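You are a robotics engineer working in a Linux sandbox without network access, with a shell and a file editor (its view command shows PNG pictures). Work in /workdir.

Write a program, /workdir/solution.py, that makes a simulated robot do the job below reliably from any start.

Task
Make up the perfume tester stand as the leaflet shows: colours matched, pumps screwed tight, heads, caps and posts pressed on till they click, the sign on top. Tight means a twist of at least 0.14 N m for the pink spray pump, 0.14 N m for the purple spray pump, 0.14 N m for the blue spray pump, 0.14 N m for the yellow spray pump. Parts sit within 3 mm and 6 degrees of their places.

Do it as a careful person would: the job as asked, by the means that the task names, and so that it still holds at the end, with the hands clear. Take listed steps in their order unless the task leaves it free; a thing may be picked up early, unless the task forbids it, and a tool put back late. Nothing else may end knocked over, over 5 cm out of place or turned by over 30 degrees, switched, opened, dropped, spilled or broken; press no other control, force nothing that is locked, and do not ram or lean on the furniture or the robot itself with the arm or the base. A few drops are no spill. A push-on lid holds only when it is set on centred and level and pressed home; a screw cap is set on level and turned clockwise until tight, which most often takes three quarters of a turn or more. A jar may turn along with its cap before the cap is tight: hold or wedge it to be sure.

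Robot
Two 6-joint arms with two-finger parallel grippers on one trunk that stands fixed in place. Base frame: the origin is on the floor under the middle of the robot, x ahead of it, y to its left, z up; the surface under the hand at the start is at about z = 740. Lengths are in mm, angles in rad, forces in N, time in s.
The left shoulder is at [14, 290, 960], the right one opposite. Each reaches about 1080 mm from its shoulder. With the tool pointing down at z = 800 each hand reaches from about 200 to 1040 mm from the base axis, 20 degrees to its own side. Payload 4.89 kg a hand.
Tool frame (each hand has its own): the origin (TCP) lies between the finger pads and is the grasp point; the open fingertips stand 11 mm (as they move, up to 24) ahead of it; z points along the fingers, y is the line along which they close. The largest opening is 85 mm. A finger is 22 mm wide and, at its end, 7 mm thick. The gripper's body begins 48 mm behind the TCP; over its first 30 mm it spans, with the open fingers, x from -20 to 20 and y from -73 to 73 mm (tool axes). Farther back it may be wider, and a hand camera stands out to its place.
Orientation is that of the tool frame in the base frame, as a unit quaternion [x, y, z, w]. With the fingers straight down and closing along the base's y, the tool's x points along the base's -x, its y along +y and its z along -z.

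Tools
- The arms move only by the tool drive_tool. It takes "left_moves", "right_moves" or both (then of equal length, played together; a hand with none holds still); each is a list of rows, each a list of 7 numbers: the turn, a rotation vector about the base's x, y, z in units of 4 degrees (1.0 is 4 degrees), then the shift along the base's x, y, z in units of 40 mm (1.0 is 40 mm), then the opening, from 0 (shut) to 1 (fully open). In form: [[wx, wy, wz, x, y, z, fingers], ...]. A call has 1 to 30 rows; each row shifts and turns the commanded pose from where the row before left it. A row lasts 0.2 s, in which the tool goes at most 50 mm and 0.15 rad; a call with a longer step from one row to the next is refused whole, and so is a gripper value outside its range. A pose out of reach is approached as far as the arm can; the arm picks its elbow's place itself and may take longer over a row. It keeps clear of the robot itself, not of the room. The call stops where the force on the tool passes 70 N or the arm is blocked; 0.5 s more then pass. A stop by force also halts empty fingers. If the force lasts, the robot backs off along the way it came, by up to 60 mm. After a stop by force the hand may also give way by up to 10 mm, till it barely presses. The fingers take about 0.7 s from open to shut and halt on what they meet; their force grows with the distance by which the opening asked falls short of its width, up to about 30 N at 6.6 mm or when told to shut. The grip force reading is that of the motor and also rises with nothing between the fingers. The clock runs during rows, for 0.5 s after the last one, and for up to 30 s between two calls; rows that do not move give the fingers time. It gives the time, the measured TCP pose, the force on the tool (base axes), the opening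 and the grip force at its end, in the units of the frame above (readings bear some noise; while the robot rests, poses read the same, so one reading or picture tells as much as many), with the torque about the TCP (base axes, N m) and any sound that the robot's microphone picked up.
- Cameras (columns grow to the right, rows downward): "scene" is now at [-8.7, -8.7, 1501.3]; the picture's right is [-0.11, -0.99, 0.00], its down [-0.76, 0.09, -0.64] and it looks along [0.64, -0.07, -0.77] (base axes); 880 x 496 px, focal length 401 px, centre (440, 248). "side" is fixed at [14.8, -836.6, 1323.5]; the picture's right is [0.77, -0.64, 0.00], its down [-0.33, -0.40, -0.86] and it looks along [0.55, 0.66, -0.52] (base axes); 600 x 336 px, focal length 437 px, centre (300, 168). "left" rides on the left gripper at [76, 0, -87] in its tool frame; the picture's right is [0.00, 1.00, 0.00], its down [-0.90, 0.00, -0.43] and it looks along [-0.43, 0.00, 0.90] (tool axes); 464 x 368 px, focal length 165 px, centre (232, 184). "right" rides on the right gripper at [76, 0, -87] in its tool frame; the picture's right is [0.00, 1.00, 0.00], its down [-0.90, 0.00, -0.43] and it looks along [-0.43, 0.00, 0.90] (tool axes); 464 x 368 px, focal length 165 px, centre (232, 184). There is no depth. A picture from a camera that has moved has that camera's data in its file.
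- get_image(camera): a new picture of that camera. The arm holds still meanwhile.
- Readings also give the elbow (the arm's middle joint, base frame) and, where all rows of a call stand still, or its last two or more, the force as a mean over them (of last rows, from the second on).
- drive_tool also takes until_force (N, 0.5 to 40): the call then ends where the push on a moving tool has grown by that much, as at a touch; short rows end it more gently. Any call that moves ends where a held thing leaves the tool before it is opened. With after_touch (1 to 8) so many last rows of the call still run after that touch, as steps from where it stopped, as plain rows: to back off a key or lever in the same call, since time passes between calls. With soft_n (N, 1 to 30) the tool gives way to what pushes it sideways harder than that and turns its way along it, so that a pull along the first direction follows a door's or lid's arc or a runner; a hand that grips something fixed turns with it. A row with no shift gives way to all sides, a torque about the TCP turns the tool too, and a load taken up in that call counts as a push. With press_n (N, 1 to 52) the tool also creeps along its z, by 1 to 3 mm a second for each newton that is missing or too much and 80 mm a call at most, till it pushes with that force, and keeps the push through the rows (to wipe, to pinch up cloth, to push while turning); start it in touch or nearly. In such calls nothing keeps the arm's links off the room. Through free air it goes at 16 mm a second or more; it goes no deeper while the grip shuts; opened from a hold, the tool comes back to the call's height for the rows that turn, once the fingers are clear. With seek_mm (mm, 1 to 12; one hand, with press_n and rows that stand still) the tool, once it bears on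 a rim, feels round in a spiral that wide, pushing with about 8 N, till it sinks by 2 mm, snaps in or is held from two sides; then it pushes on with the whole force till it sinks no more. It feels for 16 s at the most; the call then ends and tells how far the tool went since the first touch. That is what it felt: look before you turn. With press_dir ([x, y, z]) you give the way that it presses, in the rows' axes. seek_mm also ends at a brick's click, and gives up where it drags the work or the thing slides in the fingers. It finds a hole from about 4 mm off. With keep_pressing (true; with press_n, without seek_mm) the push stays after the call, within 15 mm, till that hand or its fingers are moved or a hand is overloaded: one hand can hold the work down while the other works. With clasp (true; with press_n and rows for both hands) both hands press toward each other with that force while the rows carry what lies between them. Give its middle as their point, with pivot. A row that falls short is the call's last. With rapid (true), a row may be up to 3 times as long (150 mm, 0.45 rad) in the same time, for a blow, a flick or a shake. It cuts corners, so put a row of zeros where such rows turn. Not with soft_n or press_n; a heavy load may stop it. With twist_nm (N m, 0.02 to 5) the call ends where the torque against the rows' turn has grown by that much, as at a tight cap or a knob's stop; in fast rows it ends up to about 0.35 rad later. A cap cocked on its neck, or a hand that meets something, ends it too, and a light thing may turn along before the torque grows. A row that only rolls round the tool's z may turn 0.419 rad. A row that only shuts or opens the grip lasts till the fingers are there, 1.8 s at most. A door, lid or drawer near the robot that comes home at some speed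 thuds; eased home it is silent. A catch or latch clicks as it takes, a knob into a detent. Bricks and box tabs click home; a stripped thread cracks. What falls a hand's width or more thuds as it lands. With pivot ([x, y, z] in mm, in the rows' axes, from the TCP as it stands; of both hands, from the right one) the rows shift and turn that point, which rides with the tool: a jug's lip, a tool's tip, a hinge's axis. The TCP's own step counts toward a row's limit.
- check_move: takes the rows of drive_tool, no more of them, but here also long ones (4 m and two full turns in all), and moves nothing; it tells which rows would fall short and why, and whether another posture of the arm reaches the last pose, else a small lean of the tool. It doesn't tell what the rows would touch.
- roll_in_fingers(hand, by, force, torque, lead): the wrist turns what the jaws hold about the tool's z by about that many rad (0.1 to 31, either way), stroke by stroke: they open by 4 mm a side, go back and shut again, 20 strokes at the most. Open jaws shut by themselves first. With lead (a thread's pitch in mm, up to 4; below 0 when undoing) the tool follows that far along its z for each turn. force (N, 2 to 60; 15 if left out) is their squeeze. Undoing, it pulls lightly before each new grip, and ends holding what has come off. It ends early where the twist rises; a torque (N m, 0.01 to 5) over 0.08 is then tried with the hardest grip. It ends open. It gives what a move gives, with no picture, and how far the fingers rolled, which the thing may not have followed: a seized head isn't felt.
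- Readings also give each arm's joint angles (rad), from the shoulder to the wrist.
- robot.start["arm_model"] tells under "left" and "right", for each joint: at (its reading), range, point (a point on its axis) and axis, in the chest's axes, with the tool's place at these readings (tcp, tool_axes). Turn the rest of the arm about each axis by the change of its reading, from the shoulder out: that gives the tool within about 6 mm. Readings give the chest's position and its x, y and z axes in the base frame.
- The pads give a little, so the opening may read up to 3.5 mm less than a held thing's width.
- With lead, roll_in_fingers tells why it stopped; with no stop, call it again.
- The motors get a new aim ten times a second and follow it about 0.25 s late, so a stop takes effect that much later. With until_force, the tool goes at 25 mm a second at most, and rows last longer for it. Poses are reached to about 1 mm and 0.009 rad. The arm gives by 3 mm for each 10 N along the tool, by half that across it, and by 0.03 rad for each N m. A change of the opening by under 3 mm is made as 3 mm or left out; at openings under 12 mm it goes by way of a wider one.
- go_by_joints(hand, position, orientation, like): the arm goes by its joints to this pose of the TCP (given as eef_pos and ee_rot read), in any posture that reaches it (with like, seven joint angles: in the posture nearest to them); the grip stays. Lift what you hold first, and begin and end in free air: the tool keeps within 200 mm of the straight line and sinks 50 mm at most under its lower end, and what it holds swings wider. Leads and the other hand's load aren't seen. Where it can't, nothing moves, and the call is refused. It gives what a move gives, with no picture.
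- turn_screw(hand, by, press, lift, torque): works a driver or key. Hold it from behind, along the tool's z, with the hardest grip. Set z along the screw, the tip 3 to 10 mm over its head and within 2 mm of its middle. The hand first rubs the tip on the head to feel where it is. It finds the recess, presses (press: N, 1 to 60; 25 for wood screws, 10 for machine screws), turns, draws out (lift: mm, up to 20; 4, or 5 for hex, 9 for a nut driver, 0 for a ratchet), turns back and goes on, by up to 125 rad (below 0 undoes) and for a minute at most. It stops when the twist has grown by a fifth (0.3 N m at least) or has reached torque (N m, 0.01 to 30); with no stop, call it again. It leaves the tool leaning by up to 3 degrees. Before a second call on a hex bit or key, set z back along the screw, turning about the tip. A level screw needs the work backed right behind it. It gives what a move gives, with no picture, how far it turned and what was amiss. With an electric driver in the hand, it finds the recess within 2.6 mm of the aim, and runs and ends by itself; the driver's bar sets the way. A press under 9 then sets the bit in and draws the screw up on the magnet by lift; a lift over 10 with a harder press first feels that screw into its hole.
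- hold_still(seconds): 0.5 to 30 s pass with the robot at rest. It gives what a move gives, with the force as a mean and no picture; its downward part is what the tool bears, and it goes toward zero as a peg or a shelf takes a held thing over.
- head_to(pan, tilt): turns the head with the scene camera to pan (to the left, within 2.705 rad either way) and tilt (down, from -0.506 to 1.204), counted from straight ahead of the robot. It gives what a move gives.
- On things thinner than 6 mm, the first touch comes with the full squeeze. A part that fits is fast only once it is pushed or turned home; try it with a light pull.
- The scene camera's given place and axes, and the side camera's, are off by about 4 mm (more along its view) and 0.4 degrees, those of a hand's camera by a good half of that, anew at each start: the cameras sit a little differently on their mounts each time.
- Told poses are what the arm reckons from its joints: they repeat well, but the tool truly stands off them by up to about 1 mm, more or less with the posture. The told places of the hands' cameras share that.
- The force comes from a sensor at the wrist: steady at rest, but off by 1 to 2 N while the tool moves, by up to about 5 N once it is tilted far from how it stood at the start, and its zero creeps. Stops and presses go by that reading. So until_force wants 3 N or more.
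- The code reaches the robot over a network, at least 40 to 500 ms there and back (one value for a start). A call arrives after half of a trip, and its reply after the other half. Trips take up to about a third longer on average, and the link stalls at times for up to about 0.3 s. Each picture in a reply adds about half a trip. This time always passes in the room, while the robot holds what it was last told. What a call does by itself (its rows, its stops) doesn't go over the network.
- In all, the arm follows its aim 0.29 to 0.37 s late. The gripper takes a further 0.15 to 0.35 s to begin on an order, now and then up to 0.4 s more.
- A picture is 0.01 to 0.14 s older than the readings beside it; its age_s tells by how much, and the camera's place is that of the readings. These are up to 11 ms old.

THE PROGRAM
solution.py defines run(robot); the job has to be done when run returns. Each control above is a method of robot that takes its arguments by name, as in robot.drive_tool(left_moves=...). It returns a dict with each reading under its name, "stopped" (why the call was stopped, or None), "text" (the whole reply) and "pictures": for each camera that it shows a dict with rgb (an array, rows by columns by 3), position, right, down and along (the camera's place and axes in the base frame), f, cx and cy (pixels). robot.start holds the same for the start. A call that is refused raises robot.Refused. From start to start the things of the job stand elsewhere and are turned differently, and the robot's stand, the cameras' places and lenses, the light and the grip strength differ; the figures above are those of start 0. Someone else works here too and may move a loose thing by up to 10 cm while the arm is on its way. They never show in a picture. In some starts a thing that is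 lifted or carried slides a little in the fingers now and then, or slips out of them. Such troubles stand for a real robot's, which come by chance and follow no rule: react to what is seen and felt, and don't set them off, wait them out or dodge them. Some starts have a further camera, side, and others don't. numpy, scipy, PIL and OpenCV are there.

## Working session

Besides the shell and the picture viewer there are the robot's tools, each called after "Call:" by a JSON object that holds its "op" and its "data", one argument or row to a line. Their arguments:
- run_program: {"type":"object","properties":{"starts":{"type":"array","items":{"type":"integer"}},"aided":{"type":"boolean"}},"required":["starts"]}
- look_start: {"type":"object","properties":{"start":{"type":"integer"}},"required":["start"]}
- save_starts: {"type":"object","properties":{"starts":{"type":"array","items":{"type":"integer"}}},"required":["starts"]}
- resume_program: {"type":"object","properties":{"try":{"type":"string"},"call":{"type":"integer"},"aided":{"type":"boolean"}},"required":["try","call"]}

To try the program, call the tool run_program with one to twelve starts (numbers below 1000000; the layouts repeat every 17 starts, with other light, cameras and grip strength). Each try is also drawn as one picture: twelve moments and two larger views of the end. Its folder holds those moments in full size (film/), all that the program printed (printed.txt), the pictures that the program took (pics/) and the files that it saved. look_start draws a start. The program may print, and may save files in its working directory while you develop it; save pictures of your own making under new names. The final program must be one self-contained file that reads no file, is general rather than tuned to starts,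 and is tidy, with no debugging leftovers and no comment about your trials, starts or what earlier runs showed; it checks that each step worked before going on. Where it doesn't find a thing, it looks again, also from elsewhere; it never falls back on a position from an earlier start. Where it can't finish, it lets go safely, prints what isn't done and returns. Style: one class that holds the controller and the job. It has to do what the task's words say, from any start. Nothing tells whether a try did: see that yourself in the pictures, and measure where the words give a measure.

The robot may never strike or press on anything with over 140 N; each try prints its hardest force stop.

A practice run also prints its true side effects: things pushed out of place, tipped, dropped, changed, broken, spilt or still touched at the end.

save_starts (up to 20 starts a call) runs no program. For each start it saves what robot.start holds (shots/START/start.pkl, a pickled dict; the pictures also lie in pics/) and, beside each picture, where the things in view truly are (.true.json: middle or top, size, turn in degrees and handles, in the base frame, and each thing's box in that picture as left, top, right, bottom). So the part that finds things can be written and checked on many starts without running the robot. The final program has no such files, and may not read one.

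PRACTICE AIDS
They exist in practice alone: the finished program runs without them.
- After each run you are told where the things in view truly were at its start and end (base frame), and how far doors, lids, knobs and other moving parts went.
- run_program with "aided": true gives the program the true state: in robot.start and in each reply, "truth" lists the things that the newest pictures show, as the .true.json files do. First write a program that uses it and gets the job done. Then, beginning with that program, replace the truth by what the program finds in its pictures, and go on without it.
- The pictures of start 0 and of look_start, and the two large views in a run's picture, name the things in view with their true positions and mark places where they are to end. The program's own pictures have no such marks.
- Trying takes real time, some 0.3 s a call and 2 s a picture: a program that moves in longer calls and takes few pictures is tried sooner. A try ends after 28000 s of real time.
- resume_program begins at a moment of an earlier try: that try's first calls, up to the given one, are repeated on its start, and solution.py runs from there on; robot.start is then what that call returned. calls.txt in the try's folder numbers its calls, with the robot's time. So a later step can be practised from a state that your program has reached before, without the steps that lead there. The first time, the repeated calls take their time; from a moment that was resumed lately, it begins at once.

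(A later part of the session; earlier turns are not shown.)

```bash
cd /workdir && cp -r src /tmp/src_v3 && wc -l src/*.py && cat src/a_geometry.py
```

```text
  284 src/a_geometry.py
  245 src/b_sight.py
  831 src/c_job.py
   91 src/d_dev.py
 1451 total
"""Makes up the perfume tester stand: bottles, pumps, heads, caps, posts and sign.

Things are found by matching solid models against the colours in several pictures and are then
measured by their edges from close by. Every grasp is chosen for reach and room, and every step is
checked by touch, sound and sight. Lengths are in mm; poses are 4x4 matrices in the base frame.
"""
import contextlib
import copy
import functools
import itertools
from types import SimpleNamespace as Record

import cv2
import numpy as np
from numpy.linalg import inv, norm
from scipy.spatial import ConvexHull, cKDTree
from scipy.spatial.transform import Rotation

TABLE = 740.0
UP = np.array([0.0, 0.0, 1.0])
HANDS = {"left": 1, "right": -1}
COLOURS = ("pink", "purple", "blue", "yellow")


# ---------------------------------------------------------------- poses

def pose(place=(0, 0, 0), turn=(0, 0, 0)):
    """The pose, or stack of poses, with this place and rotation vector."""
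    place, turn = np.broadcast_arrays(np.asarray(place, float), np.asarray(turn, float))
    out = np.zeros(place.shape[:-1] + (4, 4))
    out[..., :3, :3] = Rotation.from_rotvec(np.array(turn).reshape(-1, 3)).as_matrix().reshape(*place.shape, 3)
    out[..., :3, 3], out[..., 3, 3] = place, 1
    return out


def spun(angle):
    return pose(turn=np.multiply.outer(angle, UP))


def spins(count):
    return spun(np.arange(count) * 2 * np.pi / count)


def pitched(degrees):
    return pose(turn=(0, np.radians(degrees), 0))


def nudged(frame, shift=(0, 0, 0), turn=(0, 0, 0)):
    """The pose shifted, and turned about its own origin, both in base axes."""
    out = pose(turn=turn) @ frame
    out[..., :3, 3] = frame[..., :3, 3] + shift
    return out


def at_height(frame, z):
    return nudged(frame, UP * (z - frame[2, 3]))


def drawn_back(tool, distance):
    return tool @ pose(np.multiply.outer(distance, -UP))


def step_between(start, end):
    return end[:3, 3] - start[:3, 3], Rotation.from_matrix(end[:3, :3] @ start[:3, :3].T).as_rotvec()


def placed(frame, points):
    return points @ np.swapaxes(frame[..., :3, :3], -1, -2) + frame[..., None, :3, 3]


def unit(vectors):
    return vectors / np.maximum(norm(vectors, axis=-1, keepdims=True), 1e-9)


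def ramp(value, low, high):
    return np.clip((value - low) / (high - low), 0, 1)


DOWN = pitched(180)


# ---------------------------------------------------------------- solid models

def circle(count=32):
    angle = np.arange(count) * 2 * np.pi / count
    return np.c_[np.cos(angle), np.sin(angle)] * 1.003


def rectangle(half_x, half_y, corner=0):
    signs = np.array([[1, 1], [-1, 1], [-1, -1], [1, -1]], float)
    if not corner:
        return signs * (half_x, half_y)
    angle = (np.linspace(0, np.pi / 2, 5) + np.arange(4)[:, None] * np.pi / 2).ravel()
    return np.repeat(signs * (half_x - corner, half_y - corner), 5, 0) + corner * np.c_[np.cos(angle), np.sin(angle)]


def solid(outline, levels, stuff=None, frame=np.eye(4)):
    """A convex body: the outline, scaled at each (height, scale). Its edges come in short bits."""
    rings = placed(frame, np.array([np.c_[outline * scale, np.full(len(outline), z)] for z, scale in levels]))
    after = np.roll(rings, -1, 1)
    sides = unit(np.cross(after[:-1] - rings[:-1], rings[1:] - rings[:-1]))
    lid = np.broadcast_to(frame[:3, 2], (1, len(outline), 3))
    faces = np.vstack([-lid, sides, lid])

    def rows(*parts):
        return np.vstack([part.reshape(-1, 3) for part in parts])

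    start, run = rows(rings, rings[:-1]), rows(after - rings, rings[1:] - rings[:-1])
    count = np.ceil(norm(run, axis=1) / 2.5 + 0.1).astype(int)
    edge = np.repeat(np.arange(len(start)), count)
    along = (np.arange(len(edge)) - (np.cumsum(count) - count)[edge] + 0.5) / count[edge]
    bits = np.stack([start[edge] + along[:, None] * run[edge], (run / count[:, None])[edge],
                     rows(faces[:-1], np.roll(sides, 1, 1))[edge], rows(faces[1:], sides)[edge]], 1)
    normals = rows(sides, lid[:, 0], -lid[:, 0])
    offsets = (normals * rows(rings[:-1], rings[-1, 0], rings[0, 0])).sum(1)
    return Record(corners=rows(rings), edges=bits, normals=normals, offsets=offsets, stuff=stuff)


def rod(radius, bottom, top, stuff=None, at=(0, 0)):
    return solid(circle() * radius, [(bottom, 1), (top, 1)], stuff, pose((*at, 0)))


def box(half_x, half_y, bottom, top, stuff=None, at=(0, 0)):
    return solid(rectangle(half_x, half_y), [(bottom, 1), (top, 1)], stuff, pose((*at, 0)))


def label(half_height, half_width, centre, stuff, angle):
    """A thin upright sheet that faces along x, spun about z by the angle."""
    frame = spun(angle) @ pose(centre) @ pitched(90)
    return solid(rectangle(half_height, half_width), [(0, 1), (0.2, 1)], stuff, frame)


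def scatter(body, count):
    """Evenly spread points on a body, their normals and the body's area; count is a function of the area."""
    hull = ConvexHull(body.corners)
    a, b, c = body.corners[hull.simplices.T]
    areas = np.cumsum(norm(np.cross(b - a, c - a), axis=1)) / 2
    index = np.arange(int(count(areas[-1]))) + 0.5
    face = np.searchsorted(areas, index / len(index) * areas[-1])
    u, v = np.sqrt(index * 0.7548777 % 1)[:, None], (index * 0.5698403 % 1)[:, None]
    return (1 - u) * a[face] + u * ((1 - v) * b[face] + v * c[face]), hull.equations[face, :3], areas[-1]


def within(points, bodies, grow=0.0):
    return np.any([(points @ body.normals.T < body.offsets + grow).all(1) for body in bodies], 0)


def bottom_of(shape, frames):
    return placed(frames, shape.corners)[..., 2].min(-1)


def model(*bodies):
    """A thing's shape: its bodies and edges, a skin of points, and fewer points that carry its colours."""
    skin = [scatter(body, lambda area: min(area / 10, 25 * area ** 0.45))[0] for body in bodies]
    samples = []
    for body in bodies:
        points, normals, area = scatter(body, lambda area: 10 + 0.8 * area ** 0.5)
        shown = ~within(points + 0.1 * normals, bodies) & bool(body.stuff)
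        samples += [(point, normal * 8 * area ** 0.6 / len(points), body.stuff)
                    for point, normal in zip(points[shown], normals[shown])]
    edges, corners = np.vstack([body.edges for body in bodies]), np.vstack([body.corners for body in bodies])
    return Record(bodies=bodies, edges=edges, skin=np.vstack(skin + [edges[::2, 0]]),
                  corners=corners, middle=(corners.min(0) + corners.max(0))[None] / 2,
                  points=np.array([s[0] for s in samples]), facing=np.array([s[1] for s in samples]),
                  stuffs=np.array([s[2] for s in samples]))


POCKETS = [(x, -24) for x in (-105, -35, 35, 105)]
TAGS = [(x, -55.5) for x, _ in POCKETS]
POST_HOLES = [(-120, 48), (120, 48)]
BLOCK_HOLES = [(-30, 0), (30, 0)]
RACK_HOLES = [(x, 0) for x in (-84, -28, 28, 84)]


def shape_of(kind, colour):
    if kind == "leaflet":
        return model(solid(rectangle(2, 211), [(0, 1), (315, 1)], "print", pitched(32)),
                     box(15, 250, -1.1, -1, "table", (-17, 0)),
                     *[box(60, 20, -1.1, -1, "table", (60, y)) for y in (-233, 233)])
    if kind == "stand":
        return model(box(145, 66, 0, 30, "wood"), *[box(18.75, 18.75, 29.9, 30.15, None, at) for at in POCKETS],
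                     *[box(22.2, 6.7, 30, 30.4, "tag", at) for at in TAGS],
                     *[rod(5.2, 29.9, 30.15, None, at) for at in POST_HOLES])
    if kind == "rack":
        return model(box(110, 20, 0, 64, "pale"))
    if kind == "block":
        return model(box(55, 18, 0, 25, "pale"))
    if kind == "sign":
        return model(box(135, 9, 0, 50, "wood"), *[rod(4.5, 49.9, 50.15, None, (x, 0)) for x, _ in POST_HOLES],
                     *[label(21, 105, (9, 0, 25), "purple", angle) for angle in (np.pi / 2, -np.pi / 2)])
    if kind == "post":
        return model(rod(4.6, -19.5, 0, "yellow"), rod(6.7, 0, 115.2, "yellow"), rod(3.7, 115.2, 138.6, "yellow"))
    if kind == "bottle":
        levels = [(0, 0.83), (0.9, 0.95), (3, 1), (69, 1), (71.1, 0.95), (72, 0.83)]
        return model(solid(rectangle(18, 18, 4.3), levels, "white"), rod(8.4, 72, 85, "white"), rod(6.1, 84.9, 85.15),
                     *[label(19.7, 13.7, (18, 0, 46), colour, k * np.pi / 2) for k in range(4)])
    if kind == "pump":
        return model(solid(circle(), [(-55.7, 0.7), (-54, 2.15), (0, 2.15)], "white"), rod(14.55, 0, 18.6, colour),
                     rod(10.6, 18.6, 24.5), rod(3, 24.5, 33.6))
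    radius, height, bore = {"head": (7.65, 16.1, 3.3), "cap": (13.5, 32, 11.2)}[kind]
    return model(solid(circle(), [(0, radius), (height - 0.7, radius), (height, radius - 0.7)], colour),
                 rod(bore, -0.15, 0.1))


def fingertip(opening):
    """How far the fingertips stand ahead of the TCP."""
    return min(24, np.sqrt(57.15 ** 2 - (opening / 2 - 4.9) ** 2) - 32)


@functools.cache
def gripper(opening):
    """The hand's shape in the tool frame, with a skin that is finest near the fingertips."""
    half, tip = opening / 2, fingertip(opening)
    bodies = [box(31, 40, -100, -62), rod(40, -200, -90), box(14, 22, -124, -82, None, (-42, 0)),
              box(36, 24, -126, -83, None, (66, 0))]
    knee = -60 - half * 0.5
    links = [(11, [(half, tip - 38), (half + 7, tip - 38), (half + 7, tip), (half, tip)]),
             (8, [(half + 7, tip - 42), (half + 19, tip - 42), (half + 13, tip - 8), (half + 7, tip - 4)]),
             (14, [(half + 7, tip - 40), (half + 32, tip - 43), (half + 34, tip - 52),
                   (70, knee), (70, knee - 12), (30, -92)]),
             (20, [(half + 1, tip - 40), (half + 14, tip - 40), (half + 15, tip - 50), (22, -84), (6, -84), (6, -74)])]
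    for side, (width, outline) in itertools.product((0, np.pi), links):
        bodies.append(solid(np.array(outline)[ConvexHull(outline).vertices], [(-width, 1), (width, 1)], None,
                            pose(turn=side * UP) @ pose(turn=np.full(3, 2 * np.pi / 27 ** 0.5))))
    shape = model(*bodies)
    cell = np.where(shape.skin[:, 2:] > -20, 4, 11)
    shape.skin = shape.skin[np.unique(np.c_[shape.skin // cell, cell], axis=0, return_index=True)[1]]
    return shape


GRIPS = {  # the stretch of the axis that the pads may take, the width there, the tool's best lean from it, a cost
    "bottle": [(45, 69, 36, 0, 0)], "pump": [(4, 18.6, 29.4, -45, 0), (-36, -14, 4.3, -90, 8)],
    "head": [(3, 16, 15.8, 0, 0)], "cap": [(11, 32, 27.4, 0, 0)],
    "post": [(117, 138, 7.9, 0, 0), (76, 115, 14, 0, 3)], "sign": [(24, 50, 18, 0, 0)]}


@functools.cache
def holds_for(kind):
    """Ways to hold a kind of part, the best first. The pads are to take much of it, and well off their edges."""
    holds, skin, aside = {}, shape_of(kind, None).skin, -28 * (kind == "sign")
    for (low, high, width, best, extra), lean, bite in itertools.product(
            GRIPS[kind], range(-135, 136, 15), range(12, -4, -3)):
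        line, tip = np.linspace((aside, 0, low), (aside, 0, high), 31), fingertip(width)
        tools = pose(line) @ pitched(180 + lean) @ pose(UP * (bite - tip))
        x, _, z = placed(inv(tools), line).T
        cover = np.clip(np.minimum(11 - abs(x), tip - z), 0, 8).mean(0) * (high - low)
        corners = placed(tools, np.array([[-11, 0, tip], [11, 0, tip]]))[..., 2]
        cover *= ((abs(lean) > 90) | (corners.min(1) >= low)) & (bite > 3 or low > 0)
        tool = tools[cover.argmax()]
        if cover.max() > 12 and not within(placed(inv(tool), skin), gripper(width + 8).bodies, 2.5).any():
            cost = extra + abs(lean - best) / 15 + 3 * (15 < lean < 75) + 200 / cover.max()
            holds.setdefault((width, lean, bite * bool(lean)), Record(tool=tool, width=width, cost=cost, seats=low > 0))
    return sorted(holds.values(), key=lambda hold: hold.cost)


# ---------------------------------------------------------------- arm

def arm_chain(arm, angles):
    """Tool poses for rows of joint angles, and a point and the direction of each joint's axis."""
    frame, points, axes = arm.chest, [], []
    for point, axis, angle in zip(arm.points, arm.axes, (angles - arm.zero).T):
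        frame = frame @ pose(point, np.outer(angle, axis))
        points.append(frame[:, :3, 3])
        axes.append(frame[:, :3, :3] @ axis)
        frame = frame @ pose(-point)
    return frame @ arm.tool, np.stack(points, 1), np.stack(axes, 1)


def arm_angles(arm, tools):
    """Joint angles for tool poses, in the posture of the start, and whether they keep off the limits."""
    angles = np.tile(arm.zero, (len(tools), 1))
    for _ in range(40):
        now, points, axes = arm_chain(arm, angles)
        error = np.c_[(tools - now)[:, :3, 3] / 300, (tools - now)[:, :3, 2]]
        slope = np.dstack([np.cross(axes, now[:, None, :3, 3] - points) / 300, np.cross(axes, now[:, None, :3, 2])])
        step = np.linalg.solve(slope @ slope.transpose(0, 2, 1) + 1e-3 * np.eye(6), slope @ error[..., None])[..., 0]
        angles = np.clip(angles + step / np.maximum(abs(step).max(1, keepdims=True) / 0.4, 1), *arm.limits.T)
        if abs(step).max() < 1e-5:
            break
    roll = np.arctan2((np.cross(now[:, :3, 0], tools[:, :3, 0]) * axes[:, 5]).sum(1),
                      (now[:, :3, 0] * tools[:, :3, 0]).sum(1))
    angles[:, 5] = (angles[:, 5] + roll + np.pi) % (2 * np.pi) - np.pi
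    spare = np.minimum(angles - arm.limits[:, 0], arm.limits[:, 1] - angles)
    return angles, (norm(error, axis=1) < 3e-3) & (spare > (0.1, 0.1, 0.3, 0.1, 0.1, 0.1)).all(1)
```

```bash
cd /workdir && cat src/b_sight.py
```

```text
from a_geometry import *
# ---------------------------------------------------------------- pictures

HUES = {  # ranges of hue and of saturation, with the table taken as grey
    "pink": [(327, 361, 0.24, 1.1)], "purple": [(247, 293, 0.22, 1.1)], "blue": [(196, 230, 0.24, 1.1)],
    "yellow": [(41, 55, 0.3, 1.1), (31, 50, 0.6, 1.1)], "wood": [(15, 31, 0.22, 1.1)], "pale": [(30, 42, 0.25, 0.66)]}
EVIDENCE, SIZE = 60, 0.015
SHOWS = {"tag": COLOURS, "print": (*HUES, "white", "table")}


def view_of(picture):
    rgb, axes = picture["rgb"], np.transpose([picture[axis] for axis in ("right", "down", "along")])
    told = pose(picture["position"], Rotation.from_matrix(axes).as_rotvec())
    return Record(rgb=rgb, size=np.array(rgb.shape[1::-1]), told=told, frame=told, focal=picture["f"],
                  centre=np.array([picture["cx"], picture["cy"]]) - 0.5,
                  hand_depth=np.full(rgb.shape[:2], np.inf, "f4"))


def pixel_of(view, points):
    """Where points, given in the camera's frame, lie in the picture."""
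    return points[..., :2] / np.maximum(points[..., 2:], 1) * view.focal + view.centre


def lookup(view, points):
    """The nearest pixels of points in the camera's frame, and whether they are in the picture."""
    pixels = np.rint(pixel_of(view, points)).astype(int)
    kept = np.clip(pixels, 3, view.size - 4)
    return (kept[..., 1], kept[..., 0]), (kept == pixels).all(-1) & (points[..., 2] > 20)


def rays_of(view, columns, rows):
    columns, rows = np.broadcast_arrays(columns - view.centre[0], rows - view.centre[1])
    return np.stack([columns / view.focal, rows / view.focal, np.ones(rows.shape)], -1)


def on_level(view, rays, z):
    rays = rays @ view.frame[:3, :3].T
    return view.frame[:3, 3] + rays * ((z - view.frame[2, 3]) / np.minimum(rays[..., 2], -1e-3))[..., None]


def depth_of(rays, body, frame, grow=0.0):
    """The depth at which rays from the camera enter a body posed in the camera's frame; inf on a miss."""
    normals = body.normals @ frame[:3, :3].T
    slope = np.tensordot(normals, rays, (1, -1))
    reach = (body.offsets + grow + normals @ frame[:3, 3]).reshape((-1,) + (1,) * (slope.ndim - 1))
    depth = reach / np.where(abs(slope) < 1e-9, 1e-9, slope)
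    enter, leave = np.where(slope < 0, depth, 0).max(0), np.where(slope < 0, np.inf, depth).min(0)
    return np.where((0 < enter) & (enter < leave), enter, np.inf)


def wipe(view):
    view.depth = view.hand_depth.copy()
    view.spent = {stuff: np.zeros(view.depth.shape, bool) for stuff in SHOWS["print"]}


def draw(view, shape, frame):
    """Enters a known thing in a view: it hides what lies behind it, and its colours are accounted for."""
    frame = inv(view.frame) @ frame
    for body in shape.bodies:
        corners = placed(frame, body.corners)
        pixels = pixel_of(view, corners)
        low, high = np.clip([pixels.min(0) - 3, pixels.max(0) + 5], 0, view.size).astype(int)
        if corners[:, 2].max() < 1 or (low == high).any():
            continue
        window = np.s_[low[1]:high[1], low[0]:high[0]]
        depth = depth_of(rays_of(view, np.arange(low[0], high[0]), np.arange(low[1], high[1])[:, None]), body, frame)
        view.depth[window] = np.minimum(view.depth[window], depth)
        covered = cv2.dilate(np.isfinite(depth).astype(np.uint8), np.ones((5, 5))) > 0
        for stuff in SHOWS.get(body.stuff, [body.stuff] if body.stuff else []):
            view.spent[stuff][window] |= covered


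def table_colour(view):
    """The colour of the bare table in front of the robot, or None if too little of it is in view."""
    rows, columns = np.mgrid[:view.size[1]:3, :view.size[0]:3]
    rgb, spot = view.rgb[::3, ::3].astype(float), on_level(view, rays_of(view, columns, rows), TABLE)
    value = rgb.max(2)
    bare = (np.isinf(view.depth[::3, ::3]) & (abs(spot[..., :2] - (750, 0)) < (290, 620)).all(2)
            & (rgb.min(2) > 0.72 * value))
    if bare.sum() < 300:
        return None
    return np.median(rgb[bare & (abs(np.log((value + 1) / np.percentile(value[bare] + 1, 30))) < 0.3)], 0)


def sort_colours(view, grey):
    """For each stuff, a map of how well the pixels fit it, from -100 to 100."""
    rgb = cv2.GaussianBlur(view.rgb.astype("f4"), (0, 0), 0.6) / grey.astype("f4")
    hue, saturation, value = cv2.split(cv2.cvtColor(rgb, cv2.COLOR_RGB2HSV))
    maps = {stuff: ramp(value, 0.25, 0.45) * np.max([
        ramp(abs((hue - (low + high) / 2 + 180) % 360 - 180) - (high - low) / 2, 2, -2)
        * ramp(saturation - least, -0.08, 0.08) * ramp(saturation - most, 0.05, -0.05)
        for low, high, least, most in ranges], 0) for stuff, ranges in HUES.items()}
    around = cv2.medianBlur(np.uint8(np.clip(value, 0.9, 1.3) * 100), 25) / 100
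    maps["white"] = cv2.dilate(ramp(value / around, 1.1, 1.4) * ramp(saturation, 0.32, 0.2), np.ones((3, 3)))
    maps["tag"] = np.max([maps[colour] for colour in COLOURS], 0)
    maps["table"] = ramp(value, 1.7, 1.4) * ramp(saturation, 0.26, 0.16)
    paper = ramp(value, 1.45, 1.8) * ramp(saturation, 0.26, 0.16)
    ink = ramp(cv2.morphologyEx(value, cv2.MORPH_BLACKHAT, np.ones((7, 7))) / (value + 0.1), 0.15, 0.3)
    paper = cv2.morphologyEx(paper, cv2.MORPH_CLOSE, np.ones((15, 15)))
    maps["print"] = paper * ramp(cv2.blur(ink * paper, (61, 61)), 0.005, 0.02)
    view.maps = {stuff: np.int8(200 * chance - 100) for stuff, chance in maps.items()}


def unspent(view, stuff):
    return np.where(np.any([view.spent[one] for one in SHOWS.get(stuff, [stuff])], 0), 0, view.maps[stuff])


def matcher(views, shape, drawn=False):
    """A function that tells for poses how well the views' colours fit the shape (-1 to 1), and the share seen."""
    stuffs, index = np.unique(shape.stuffs, return_inverse=True)
    maps = [np.array([view.maps[stuff] if drawn else unspent(view, stuff) for stuff in stuffs]) for view in views]
    glimpse = 0.02 * norm(shape.facing, axis=1).sum()

    def match(frames):
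        agree, seen, whole = np.zeros((3, len(frames)))
        for view, fits in zip(views, maps):
            local = inv(view.frame) @ frames
            near = np.flatnonzero(local[:, 2, 3] > norm(local[:, :2, 3], axis=1) / 2 - 100)
            points = placed(local[near], shape.points)
            facing = shape.facing @ local[near, :3, :3].transpose(0, 2, 1)
            area = np.maximum(-np.einsum("nij,nij->ni", points, facing), 0)
            area *= view.focal ** 2 / np.maximum(np.einsum("nij,nij->ni", points, points), 90 ** 2) ** 1.5
            pixels, inside = lookup(view, points)
            whole[near] += area.sum(1)
            area *= inside & (points[..., 2] < view.depth[pixels] + 3)
            agree[near] += (area * fits[(index, *pixels)]).sum(1) / 100
            seen[near] += area.sum(1)
        return agree / (seen + 0.08 * whole + glimpse), seen / (whole + glimpse)

    return match


def guesses_for(views, shape, rests, chance, count=6000):
    """Poses in which a shape rests in one of the given ways with a point of it on a pixel of that point's colour."""
    guesses, count = [np.empty((0, 4, 4))], count // len(views)
    for view, stuff in itertools.product(views, sorted(set(shape.stuffs) - {"white"})):
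        fitting = cv2.erode(np.uint8(unspent(view, stuff) > 30), np.ones((2, 2)))
        rows, columns = np.nonzero(fitting & np.isinf(view.hand_depth))
        if len(rows):
            pick = chance.integers(len(rows), size=count)
            frames = spun(chance.uniform(0, 2 * np.pi, count)) @ rests[chance.integers(len(rests), size=count)]
            point = placed(frames, chance.choice(shape.points[shape.stuffs == stuff], count)[:, None])[:, 0]
            seen_at = on_level(view, rays_of(view, columns[pick], rows[pick]), point[:, 2])
            guesses.append(nudged(frames, seen_at - point))
    return chance.permutation(np.vstack(guesses))


def climb(match, shape, frames, chance, stride):
    """Shakes the best of some poses on their level, ever more gently; gives the best pose and its match."""
    radius = norm(shape.corners[:, :2], axis=1).max() + np.ptp(shape.corners[:, 2]) / 4
    score = match(frames)[0]
    while True:
        order = np.argsort(-score)[:400]
        rivals = np.tril(norm(frames[order, None, :3, 3] - frames[order, :3, 3], axis=2) < 30, -1).sum(1)
        order = order[rivals < (5 if stride > 2 else 24)][:24]
        frames, score = frames[order], score[order]
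        if stride < 0.7:
            return frames[0], score[0]
        shake = chance.normal(0, stride, (240, 3))
        more = nudged(frames[np.arange(240) % len(frames)], shake * (1, 1, 0), shake * UP * 1.5 / radius)
        frames, score, stride = np.vstack([frames, more]), np.r_[score, match(more)[0]], stride * 0.65


def edges_in(view, shape, frame):
    """The bits of a shape's edges that show with the shape so posed in the camera's frame."""
    edges = shape.edges
    towards = unit(inv(frame)[:3, 3] - edges[:, 0])
    first, second = (towards * edges[:, 2]).sum(1), (towards * edges[:, 3]).sum(1)
    sharp = (edges[:, 2] * edges[:, 3]).sum(1) < 0.5
    edges = edges[(first * second < 0) | (sharp & (np.minimum(first, second) > 0.15))]
    points = placed(frame, edges[:, 0])
    pixels, shown = lookup(view, points)
    shown &= points[:, 2] < cv2.erode(view.depth, np.ones((3, 3)))[pixels] + 4
    for body in shape.bodies:
        shown &= depth_of(points, body, frame, -0.15) > 1
    return edges[shown]


def trace_edges(view, shape, frame, reach):
    """Looks across each shown bit of edge for the picture's own edge, up to about reach pixels off."""
    edges = edges_in(view, shape, frame)
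    if not len(edges):
        return None
    pixels = pixel_of(view, placed(frame, edges[:, 0]))
    run = pixel_of(view, placed(frame, edges[:, 0] + edges[:, 1])) - pixels
    across, steps = unit(run)[:, ::-1] * (1, -1), np.arange(-reach - 1.5, reach + 1.6, 0.5)
    grid = (pixels[:, None, None] + steps[:, None, None] * across[:, None, None]
            + np.array([[-1], [0], [1]]) * unit(run)[:, None, None]).reshape(len(edges), -1, 2).astype("f4")
    profile = cv2.remap(view.rgb.astype("f4"), grid, None, cv2.INTER_CUBIC, borderMode=cv2.BORDER_REPLICATE)
    profile = profile.reshape(len(edges), -1, 3, 3).mean(2) @ [[0.33, 0.8, 0.4], [0.33, -0.8, 0.4], [0.33, 0, -0.8]]
    rise = norm(profile[:, 4:] - profile[:, :-4], axis=2)
    before, middle, after, steps = rise[:, :-2], rise[:, 1:-1], rise[:, 2:], steps[3:-3]
    merit = np.sqrt(middle) * (middle >= before) * (middle > after) * np.exp(-0.5 * (steps / reach) ** 2)
    best = np.arange(len(edges)), merit.argmax(1)
    offset = steps[best[1]] + 0.25 * (before - after)[best] / np.minimum((before - 2 * middle + after)[best], -1e-6)
    length, found = np.minimum(norm(run, axis=1), 3) / 3, merit[best] > 0
    return Record(points=edges[:, 0], pixels=pixels + across * (offset * found)[:, None], across=across, length=length,
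                  weight=length * found * ramp(middle[best], 5, 20))


def fit_edges(scenes, spread, reaches=(4, 3, 2, 1.5, 1.5)):
    """Finds the numbers, expected within spread of zero, for which the models' edges lie on the pictures'.

    scenes(numbers) lists (view, shape, pose in the camera's frame). Also gives the share of edge confirmed.
    As the errors along an outline go together, each outline counts as a few measurements only.
    """
    stiffness, numbers = np.diag((0.5 / np.maximum(spread, 1e-4)) ** 2), np.zeros(len(spread))
    for reach in reaches:
        traces = [trace_edges(*scene, reach) for scene in scenes(numbers)]
        if not any(traces):
            return numbers, 0.0

        def misses(trial):
            return np.concatenate([((pixel_of(view, placed(frame, trace.points)) - trace.pixels) * trace.across).sum(1)
                                   for (view, _, frame), trace in zip(scenes(trial), traces) if trace])

        weight, length = np.hstack([(trace.weight, trace.length) for trace in traces if trace])
        worth = weight * min(EVIDENCE * sum(map(bool, traces)) / length.sum(), 1)
        start = miss = misses(numbers)
        slope = np.transpose([(misses(numbers + step) - start) / 1e-5 for step in 1e-5 * np.eye(len(spread))])
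        for _ in range(5):
            pull = slope.T * worth / (1 + (4 * miss / reach) ** 2) ** 1.5
            step = -np.linalg.solve(pull @ slope + stiffness, pull @ start + stiffness @ numbers)
            miss = start + slope @ step
        numbers = numbers + step
    return numbers, weight[abs(miss) < 0.7].sum() / (length.sum() + 1)


def fit_body(views, things, spread, pivot):
    """The change of pose that fits things, as one body, to the views' edges, and the share of edge confirmed.

    The spread tells how far they may shift along and turn about the pivot's axes. Their apparent size is a poor
    measure of their distance, so it is left free.
    """
    def change(numbers):
        return pivot @ pose(numbers[:3], numbers[3:6]) @ inv(pivot)

    def scenes(numbers):
        moved = change(numbers)
        cameras = [nudged(view.frame, (view.frame - pivot)[:3, 3] * numbers[6]) for view in views]
        return [(view, thing.shape, inv(camera) @ moved @ thing.frame)
                for view, camera in zip(views, cameras) for thing in things]

    numbers, support = fit_edges(scenes, (*spread, SIZE))
    return change(numbers), support
```

```bash
cd /workdir && sed -n 1,420p src/c_job.py
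```

```text
from b_sight import *
# ---------------------------------------------------------------- the job

SEATING = {  # in the leaflet's order: heights over the seat at the last look, on the rim and at rest; the spacing of
    # tries on the rim; the force to feel with and the most that a click may take
    "bottle": Record(gap=48, rim=22, rest=0, spacing=2, feel=10, push=0),
    "pump": Record(gap=80, rim=13, rest=10.5, spacing=1.2, feel=4, push=0),
    "head": Record(gap=45, rim=10, rest=5.5, spacing=1.2, feel=4, push=30),
    "cap": Record(gap=45, rim=6, rest=1.5, spacing=1.2, feel=4, push=32),
    "post": Record(gap=42, rim=19.5, rest=2, spacing=1.2, feel=10, push=45),
    "sign": Record(gap=45, rim=24, rest=0, spacing=1.2, feel=6, push=0)}
RESTS = {"bottle": (0, 90), "pump": (90, 86.5), "head": (0, 90, 180), "cap": (0, 90, 180), "post": (90,)}
SYMMETRY = {"bottle": 4, "sign": 2}
LARGE = ("stand", "rack", "block", "sign")
FLAT = (2.5, 2.5, 0, 0, 0, 0.05)
TAPS = np.array(sorted(((x + y % 2 / 2, y * 0.866, 0) for x in range(-4, 5) for y in range(-2, 3)),
                       key=lambda shift: np.hypot(0.8 * shift[0], shift[1]))[:21])
TWIST = 0.2  # N m, well over what counts as tight
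PAD_OFFSET = 0.55  # the middle between the pads lies this far along the tool's y
APPROACH = 45
CLEAR = 0.43  # the share of a thing's edges that has to be seen where its model has them
TRIES = 12


class Job:
    def __init__(self, robot):
        self.robot, self.reading = robot, robot.start
        self.chance = np.random.default_rng(0)
        self.hands = [self.new_hand(name) for name in HANDS]
        self.greys, self.daring, self.clicked = {}, 0, False
        kinds = [(kind, None) for kind in ("leaflet", *LARGE, "post", "post")]
        kinds += itertools.product(("bottle", "pump", "cap", "head"), COLOURS)
        self.things = [Record(name=f"{colour or 'the'} {kind}", kind=kind, colour=colour, shape=shape_of(kind, colour),
                              frame=None, known=False, upset=False, mounted=False, pressed=False, fast=False,
                              done=False, tries=0) for kind, colour in kinds]
        self.stand, self.pockets = self.thing("stand"), {}

    def new_hand(self, name):
        start, joints = self.robot.start, self.robot.start["arm_model"][name]
        real = norm(joints["axis"], axis=1) > 0.5
        points, axes, zero, limits = (np.array(joints[key])[real] for key in ("point", "axis", "at", "range"))
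        chest, tool = pose(start["chest position"]), pose(joints["tcp"])
        chest[:3, :3], tool[:3, :3] = np.transpose(start["chest axes"]), np.transpose(joints["tool_axes"])
        arm = Record(chest=chest, tool=tool, points=points, axes=unit(axes), zero=zero, limits=limits)
        hand = Record(name=name, side=HANDS[name], arm=arm, sag=0.0, twist=np.eye(4), opening=85, parked=False,
                      held=None, load=None, origin=None, goes=0)
        hand.aim = self.tool(hand)
        hand.camera = inv(hand.aim) @ view_of(start["pictures"][name]).told
        return hand

    def all_of(self, kind):
        return [thing for thing in self.things if thing.kind == kind]

    def thing(self, kind, colour=None):
        return next(thing for thing in self.all_of(kind) if thing.colour == colour)

    def around(self, without=()):
        """The things whose places are known, less some."""
        return [thing for thing in self.things if thing.known and all(thing is not other for other in without)]

    def neighbours(self, part, reach):
        """The loose parts that come within reach of a part, the nearest first."""
        tree = cKDTree(placed(part.frame, part.shape.skin))
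        gaps = [(tree.query(placed(thing.frame, thing.shape.skin))[0].min(), thing)
                for thing in self.around([part]) if thing.kind in SEATING and not thing.mounted]
        return [thing for gap, thing in sorted(gaps, key=lambda one: one[0]) if gap < reach]

    def column(self, part):
        """A part, and those of its colour that are on the stand."""
        return [part] + [one for one in self.things if one.mounted and part.colour and one.colour == part.colour]

    def holder(self, part):
        return next((hand for hand in self.hands if hand.held is part), None)

    def seat_of(self, part):
        """The pose in which a part is to end."""
        if part.kind == "post":
            return self.stand.frame @ pose((*POST_HOLES[part is self.all_of("post")[0]], 30))
        if part.kind == "sign":
            return self.stand.frame @ pose((0, POST_HOLES[0][1], 145.3))
        height = {"bottle": 8, "pump": 80, "head": 108, "cap": 98.7}[part.kind]
        return self.stand.frame @ pose((*self.pockets[part.colour], height))

    def put(self, thing, frame):
        """Notes a thing's pose. What is mounted moves with the stand."""
        if thing is self.stand:
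            for part in self.things:
                if part.mounted:
                    part.frame = frame @ inv(thing.frame) @ part.frame
        thing.frame, thing.known = frame, True

    def lose(self, part):
        part.known = part.mounted = part.pressed = part.fast = part.done = False
        part.upset = True

    # ------------------------------------------------------------ moving

    def tool(self, hand):
        turn = Rotation.from_quat(self.reading[hand.name + "_ee_rot"]).as_rotvec()
        return pose(self.reading[hand.name + "_eef_pos"] + UP * hand.sag, turn)

    def width(self, hand):
        return self.reading[hand.name + "_gripper_width"]

    def drive(self, hand, *targets, pace=45, rest=0, **options):
        """Moves through poses in straight lines. Tells whether a touch, if one was asked for, ended the move.

        Rows count from the commanded pose, which can't be read. So hand.aim keeps its account, and is drawn
        toward the readings after moves that are long enough for the arm to have followed them closely.
        """
        rows, step = [], np.zeros(3)
        for target in targets:
            step, turn = step_between(hand.aim, target)
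            count = int(np.ceil(max(norm(step) / pace, norm(turn) / 0.14, 1e-3)))
            rows += [np.r_[np.degrees(turn) / 4 / count, step / 40 / count, hand.opening / 85].tolist()] * count
            hand.aim = target
        rows += [[0.0] * 6 + [hand.opening / 85]] * rest
        for first in range(0, len(rows), 30):
            self.reading = self.robot.drive_tool(**{hand.name + "_moves": rows[first:first + 30]}, **options)
            self.clicked |= "snap" in self.reading["text"] or "click" in self.reading["text"]
            if "out of reach" in self.reading["text"]:
                raise RuntimeError("the arm doesn't get there")
            if stopped := self.reading["stopped"]:
                break
        shift, turn = step_between(hand.aim, self.tool(hand))
        if stopped and "as was asked" not in stopped:
            raise RuntimeError(stopped)
        if stopped:
            hand.aim = nudged(hand.aim, unit(step) * (shift @ unit(step)))
        elif norm(step) > 3.5:
            hand.aim = nudged(hand.aim, shift / 2, turn / 2)
        return bool(stopped)

    def set_fingers(self, hand, opening):
        hand.opening = min(opening, 85)
        self.drive(hand, rest=2)

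    def cloud(self, without=()):
        skins = [placed(thing.frame, thing.shape.skin) for thing in self.around(without)]
        return cKDTree(np.vstack([np.zeros((1, 3))] + skins), balanced_tree=False)

    def room(self, tools, skin, without=()):
        """For each tool pose, the least gap from points that ride with it to the things around, up to 30 mm.

        Some slack is taken off for the points far behind the TCP, which stray more.
        """
        gaps = self.cloud(without).query(placed(tools, skin), distance_upper_bound=38)[0]
        return np.minimum((gaps + 0.04 * np.minimum(skin[:, 2], 0)).min(1), 30)

    def skin_of(self, hand):
        """Points on a hand and on what it holds, in the tool frame."""
        skins = [gripper(round(opening)).skin for opening in (self.width(hand), hand.opening)]
        return np.vstack([skins[0], placed(hand.load, hand.held.shape.skin[::4]) if hand.held else skins[1]])

    def strain(self, hand, tools, without=()):
        """For each pose, how awkward it is for the arm: infinite out of reach or if the wrist would hit something."""
        angles, reached = arm_angles(hand.arm, tools)
        joints = arm_chain(hand.arm, angles)[1]
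        wrist = np.stack([drawn_back(tools, 242)[:, :3, 3], joints[:, 4], joints[:, 3],
                          0.75 * joints[:, 3] + 0.25 * joints[:, 2]], 1)
        gaps = np.minimum(self.cloud(without).query(wrist, distance_upper_bound=100)[0], wrist[..., 2] - TABLE).min(1)
        ahead, own_side = np.hstack([wrist, tools[:, None, :3, 3]]).T[:2] * [[[1]], [[hand.side]]]
        free = (np.hypot(ahead - 60, own_side + 420) > 400) & (-380 < own_side) & (own_side < 800)
        cost = (3 * ramp(gaps, 100, 72) + 2 * ramp(abs(angles[:, 5]), 1.8, 3) + 2 * ramp(angles[:, 2], 0.9, 0.3)
                + 4 * ramp(abs(angles[:, 4] - np.pi / 2), 0.8, 1.5) + 2 * ramp(own_side[-1], 0, -400))
        return np.where(reached & (gaps > 72) & free.all(0), cost, np.inf)

    def travel(self, hand, target):
        """Goes to a pose with the other hand out of the way."""
        for other in self.hands:
            if other is not hand and not other.parked:
                self.park(other)
        self.cross(hand, target)

    def cross(self, hand, target):
        """Goes up, across over all things, and down to a pose, turning the way that the joints do."""
        hand.parked, ends = False, np.array([hand.aim, target])
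        angles = arm_angles(hand.arm, ends)[0]
        turns = arm_chain(hand.arm, np.linspace(*angles, 21))[0]
        sweep = 20 * max(norm(step_between(*pair)[1]) for pair in zip(turns, turns[1:]))
        count = 2 + int(max(norm(step_between(*ends)[0]) / 44, sweep / 0.135))
        path, line = arm_chain(hand.arm, np.linspace(*angles, count))[0], np.linspace(*ends[:, :3, 3], count)
        floor = TABLE + (100 if all(post.known or self.holder(post) for post in self.all_of("post")) else 200)
        skin = self.skin_of(hand)
        for height in np.arange(floor, 1200, 20):
            path[:, :3, 3] = np.maximum(line, (-np.inf, -np.inf, height))
            if placed(path, skin)[..., 2].min() > floor and self.room(path, skin).min() > 25:
                break
        self.drive(hand, *path, target, rest=1)
        if norm(step_between(self.tool(hand), target)[0]) > 2:
            hand.aim = self.tool(hand)
            self.drive(hand, target, rest=1)

    def park(self, hand):
        self.cross(hand, nudged(DOWN, (330, 600 * hand.side, 1080), UP * 0.5 * hand.side))
        hand.parked = True

    # ------------------------------------------------------------ seeing

    def look(self, hand=None):
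        """A picture from a hand's camera or, without a hand, from the head's."""
        name = hand.name if hand else "scene"
        view = view_of(self.robot.get_image(camera=name)["pictures"][name])
        view.hand = hand
        wipe(view)
        if hand:
            self.align(view)
            view.tool = nudged(view.told @ inv(hand.camera), UP * hand.sag)
            draw(view, gripper(round(self.width(hand))), view.tool)
            view.hand_depth = view.depth
            if hand.held:
                hand.held.frame = view.tool @ hand.load
        grey, greys = table_colour(view), self.greys.setdefault(name, [])
        if grey is not None:
            greys.append(grey)
        sort_colours(view, np.median(greys, 0) if greys else np.full(3, 90.0))
        return view

    def align(self, view):
        if view.hand:
            view.frame = nudged(view.told @ view.hand.twist, UP * view.hand.sag)

    def compose(self, views, without=()):
        """Enters all known and held things in the views, less some."""
        held = [hand.held for hand in self.hands if hand.held and all(hand.held is not other for other in without)]
        for view in views:
            wipe(view)
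            for thing in self.around(without) + held:
                draw(view, thing.shape, thing.frame)

    def rests(self, thing, upset):
        """The ways in which a thing may rest on the table. Unless it was upset, only the first is expected."""
        frames = np.array([pitched(angle) for angle in RESTS.get(thing.kind, [0])[:None if upset else 1]])
        return nudged(frames, np.outer(TABLE - bottom_of(thing.shape, frames), UP))

    def upheld(self, thing, frames):
        """The poses, those over the stand raised on to its top."""
        if not (thing.upset and self.stand.known):
            return frames
        middles = placed(inv(self.stand.frame) @ frames, thing.shape.middle)[:, 0]
        levels = TABLE + 30 * (abs(middles[:, :2]) < (145, 66)).all(1)
        return nudged(frames, np.outer(levels - bottom_of(thing.shape, frames), UP))

    def berths(self, thing):
        """The poses that a thing would have in the holes of its holder."""
        kind, holes, top = {"pump": ("rack", RACK_HOLES, 64), "post": ("block", BLOCK_HOLES, 25.5)}.get(
            thing.kind, (None, None, None))
        if kind and self.thing(kind).known:
            return self.thing(kind).frame @ pose([(*hole, top) for hole in holes])
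        return []

    def search(self, thing, views, reach=np.inf):
        """The pose of a thing that fits the views' colours best, within reach of its last place, and its match."""
        rests = self.rests(thing, thing.upset)
        if thing.upset:
            rests = np.vstack([rests, nudged(rests, UP * 30)])
        frames = guesses_for(views, thing.shape, rests, self.chance)
        allowed = (abs(frames[:, :2, 3] - (700, 0)) < (420, 750)).all(1)
        allowed &= abs(self.upheld(thing, frames) - frames)[:, 2, 3] < 1
        if thing.kind == "leaflet":
            allowed &= frames[:, 0, 0] > 0.9
        if thing.frame is not None:
            allowed &= norm(frames[:, :2, 3] - thing.frame[:2, 3], axis=1) < reach
        match, stride = matcher(views, thing.shape), np.ptp(thing.shape.corners, axis=0).max() / 12 + 2
        found = [(None, -1)]
        if allowed.any():
            found.append(climb(match, thing.shape, frames[allowed][:1500], self.chance, stride))
        if len(berths := self.berths(thing)):
            frame, score = climb(match, thing.shape, berths, self.chance, 2)
            found.append((frame, score + 0.1))
        return max(found, key=lambda one: one[1])

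    def spot(self, things, views, reach=np.inf):
        """Finds things that look alike. Each order is tried, as the first one found takes its pixels from the rest."""
        trials = []
        for order in itertools.permutations(things):
            trial, copies = [], [copy.copy(view) for view in views]
            for view in copies:
                view.depth, view.spent = view.depth.copy(), copy.deepcopy(view.spent)
            for thing in order:
                frame, score = self.search(thing, copies, reach)
                if score > 0.12:
                    trial.append((thing, frame, score))
                    for view in copies:
                        draw(view, thing.shape, frame)
            trials.append(trial)
        for thing, frame, _ in max(trials, key=lambda trial: sum(score for *_, score in trial)):
            self.put(thing, frame)
            if thing.kind in LARGE:
                self.measure(thing, [view for view in views if view.hand], (4, 4, 0, 0, 0, 0.05))
            for view in views:
                draw(view, thing.shape, thing.frame)

    def spot_missing(self, views, reach=np.inf):
        """Searches the views for the things whose places aren't known, but for those that may have fallen over."""
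        self.compose(views)
        for thing in self.things[1:]:
            if not (thing.known or thing.upset or self.holder(thing)):
                twins = [self.thing("cap", thing.colour)] if thing.kind == "pump" else []
                self.spot([thing] + [twin for twin in twins if not (twin.known or twin.upset or self.holder(twin))],
                          [view for view in views if view.hand or thing.kind in LARGE], reach)

    def measure(self, thing, views, spread):
        """Corrects a thing's pose by its edges in views composed without it. Gives the share of edge confirmed."""
        change, support = fit_body(views, [thing], spread, pose(thing.frame[:3, 3]))
        if support > 0.35:
            self.put(thing, change @ thing.frame)
        return support

    def best_fit(self, part, views, starts, pivot=None):
        """Fits a part by its edges in views composed without it. Each start is a pose, its spread and a bonus.

        Gives the best pose, with the share of edge confirmed and the match of the colours there.
        """
        match, fits = matcher(views, part.shape), []
        for frame, spread, bonus in starts:
            change, support = fit_body(views, [Record(shape=part.shape, frame=frame)], spread,
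                                       pose(placed(frame, part.shape.middle)[0]) if pivot is None else pivot)
            colour = match((change @ frame)[None])[0][0]
            merit = bonus + support + 0.3 * colour
            fits.append(Record(frame=change @ frame, support=support, colour=colour, merit=merit))
        return max(fits, key=lambda fit: fit.merit)

    def refresh(self, view):
        """Notes which loose things have left their places, as far as the view shows, and looks for them nearby."""
        self.compose([view])
        for thing in self.around([self.thing("leaflet")]):
            (score,), (share,) = matcher([view], thing.shape, drawn=True)(thing.frame[None])
            if share > 0.45 and score < -0.6 and not thing.mounted:
                thing.known = False
        self.spot_missing([view], 130)

    def sweep(self, hand, stations):
        """Pictures from the stations or from a little above them, as far as the hand gets there."""
        views = []
        for tool in stations:
            tools = pose(np.outer(np.arange(6) * 25, UP)) @ tool
            usable = np.isfinite(self.strain(hand, tools)) & (self.room(tools, self.skin_of(hand)) > 25)
            if usable.any():
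                self.travel(hand, tools[usable][0])
                views.append(self.look(hand))
        return views

    def survey(self, shift=(0, 0, 0)):
        """Pictures of the whole table."""
        views = []
        for hand, lanes in zip(self.hands, ((400, 80), (-560, -250))):
            places = [(x, lanes[0], 990) for x in (500, 680, 860)] + [(x, lanes[1], 990) for x in (860, 680, 500)]
            views += self.sweep(hand, pose(np.add(places, shift)) @ DOWN)
        return views

    def circle_round(self, place, z):
        """Pictures of a place from all sides."""
        centre = np.clip(place[:2], (400, -680), (920, 600))
        stations = pose((*centre, z)) @ spun(np.radians([-135, -45, 45, 135])) @ pose((-90, 0, 0)) @ DOWN
        return self.sweep(self.hands[int(place[1] < -50)], stations)

    def calibrate(self, hand):
        """Finds how the camera truly sits on the hand, and the hand's error in height, from views of the stand."""
        stand, (x, y) = self.stand, self.stand.frame[:2, 3]
        bearing = np.arctan2(y - 420 * hand.side, x - 60) + 0.2 * hand.side
        sides = (-135, 0, 20), (-45, 0, 20), (-45, 35, 80), (45, 35, 80), (45, 0, 20), (135, 0, 20)
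        views = self.sweep(hand, [pose((x, y, 950), UP * (bearing + np.radians(yaw))) @ pose((out, 0, 0))
                                  @ pitched(180 + lean) for yaw, lean, out in sides])
        self.compose(views, [stand])
        self.put(stand, climb(matcher(views, stand.shape), stand.shape, stand.frame[None], self.chance, 5)[0])

        def scenes(numbers):
            frame = nudged(stand.frame, numbers[6:9], UP * numbers[9])
            return [(view, stand.shape, inv(view.frame @ pose(numbers[:3], numbers[3:6])) @ frame) for view in views]

        numbers, support = fit_edges(scenes, (4, 4, 6, 0.01, 0.01, 0.01, 4, 4, 2, 0.02), (5, 4, 3, 2, 1.5, 1.5))
        if len(views) < 2 or support < 0.6:
            raise RuntimeError("the stand isn't seen clearly")
        hand.twist, hand.sag = hand.twist @ pose(numbers[:3], numbers[3:6]), hand.sag - numbers[8]
        hand.aim = nudged(hand.aim, -UP * numbers[8])
        self.put(stand, nudged(stand.frame, numbers[6:9] * (1, 1, 0), UP * numbers[9]))
        return views

    def read_tags(self, views):
        """Gives each colour the pocket with its tag."""
        votes, tags = 0.0, placed(self.stand.frame, np.c_[TAGS, np.full(len(TAGS), 30)])
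        for view in views:
            pixels, inside = lookup(view, placed(inv(view.frame), tags))
            votes += np.array([view.maps[colour][pixels] * inside for colour in COLOURS], float)
        order = max(itertools.permutations(range(len(TAGS))), key=lambda order: np.trace(votes[:, order]))
        self.pockets = {colour: POCKETS[index] for colour, index in zip(COLOURS, order)}

    def get_bearings(self, shift):
        """Finds the stand, checks the cameras against it, and finds all else."""
        for thing in self.things:
            thing.known, thing.frame = False, None
        for hand in self.hands:
            self.park(hand)
        views = [self.look()]
        self.spot([self.thing("leaflet")], views)
        views += self.survey((shift, shift, 0))
        self.compose(views)
        self.spot([self.stand], views)
        if not self.stand.known:
            raise RuntimeError("the stand isn't found")
        close = [view for hand in self.hands[::-1] for view in self.calibrate(hand)]
        for view in views + close:
            self.align(view)
        self.read_tags(close)
        self.spot_missing(views + close[::3])

    def locate(self, thing):
        """Looks for a thing that isn't where it was: first around its last place, then over the whole table."""
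        for shift in (None, (0, 0, 0), (60, 110, 20))[thing.frame is None:]:
            views = self.survey(shift) if shift else self.circle_round(thing.frame[:3, 3], 960)
            self.spot_missing(views, np.inf if shift else 300)
            if thing is self.stand:
                if thing.known:
                    return
                continue
            if not thing.known:
                thing.upset = True
                if self.on_seat(thing, views):
                    return
```

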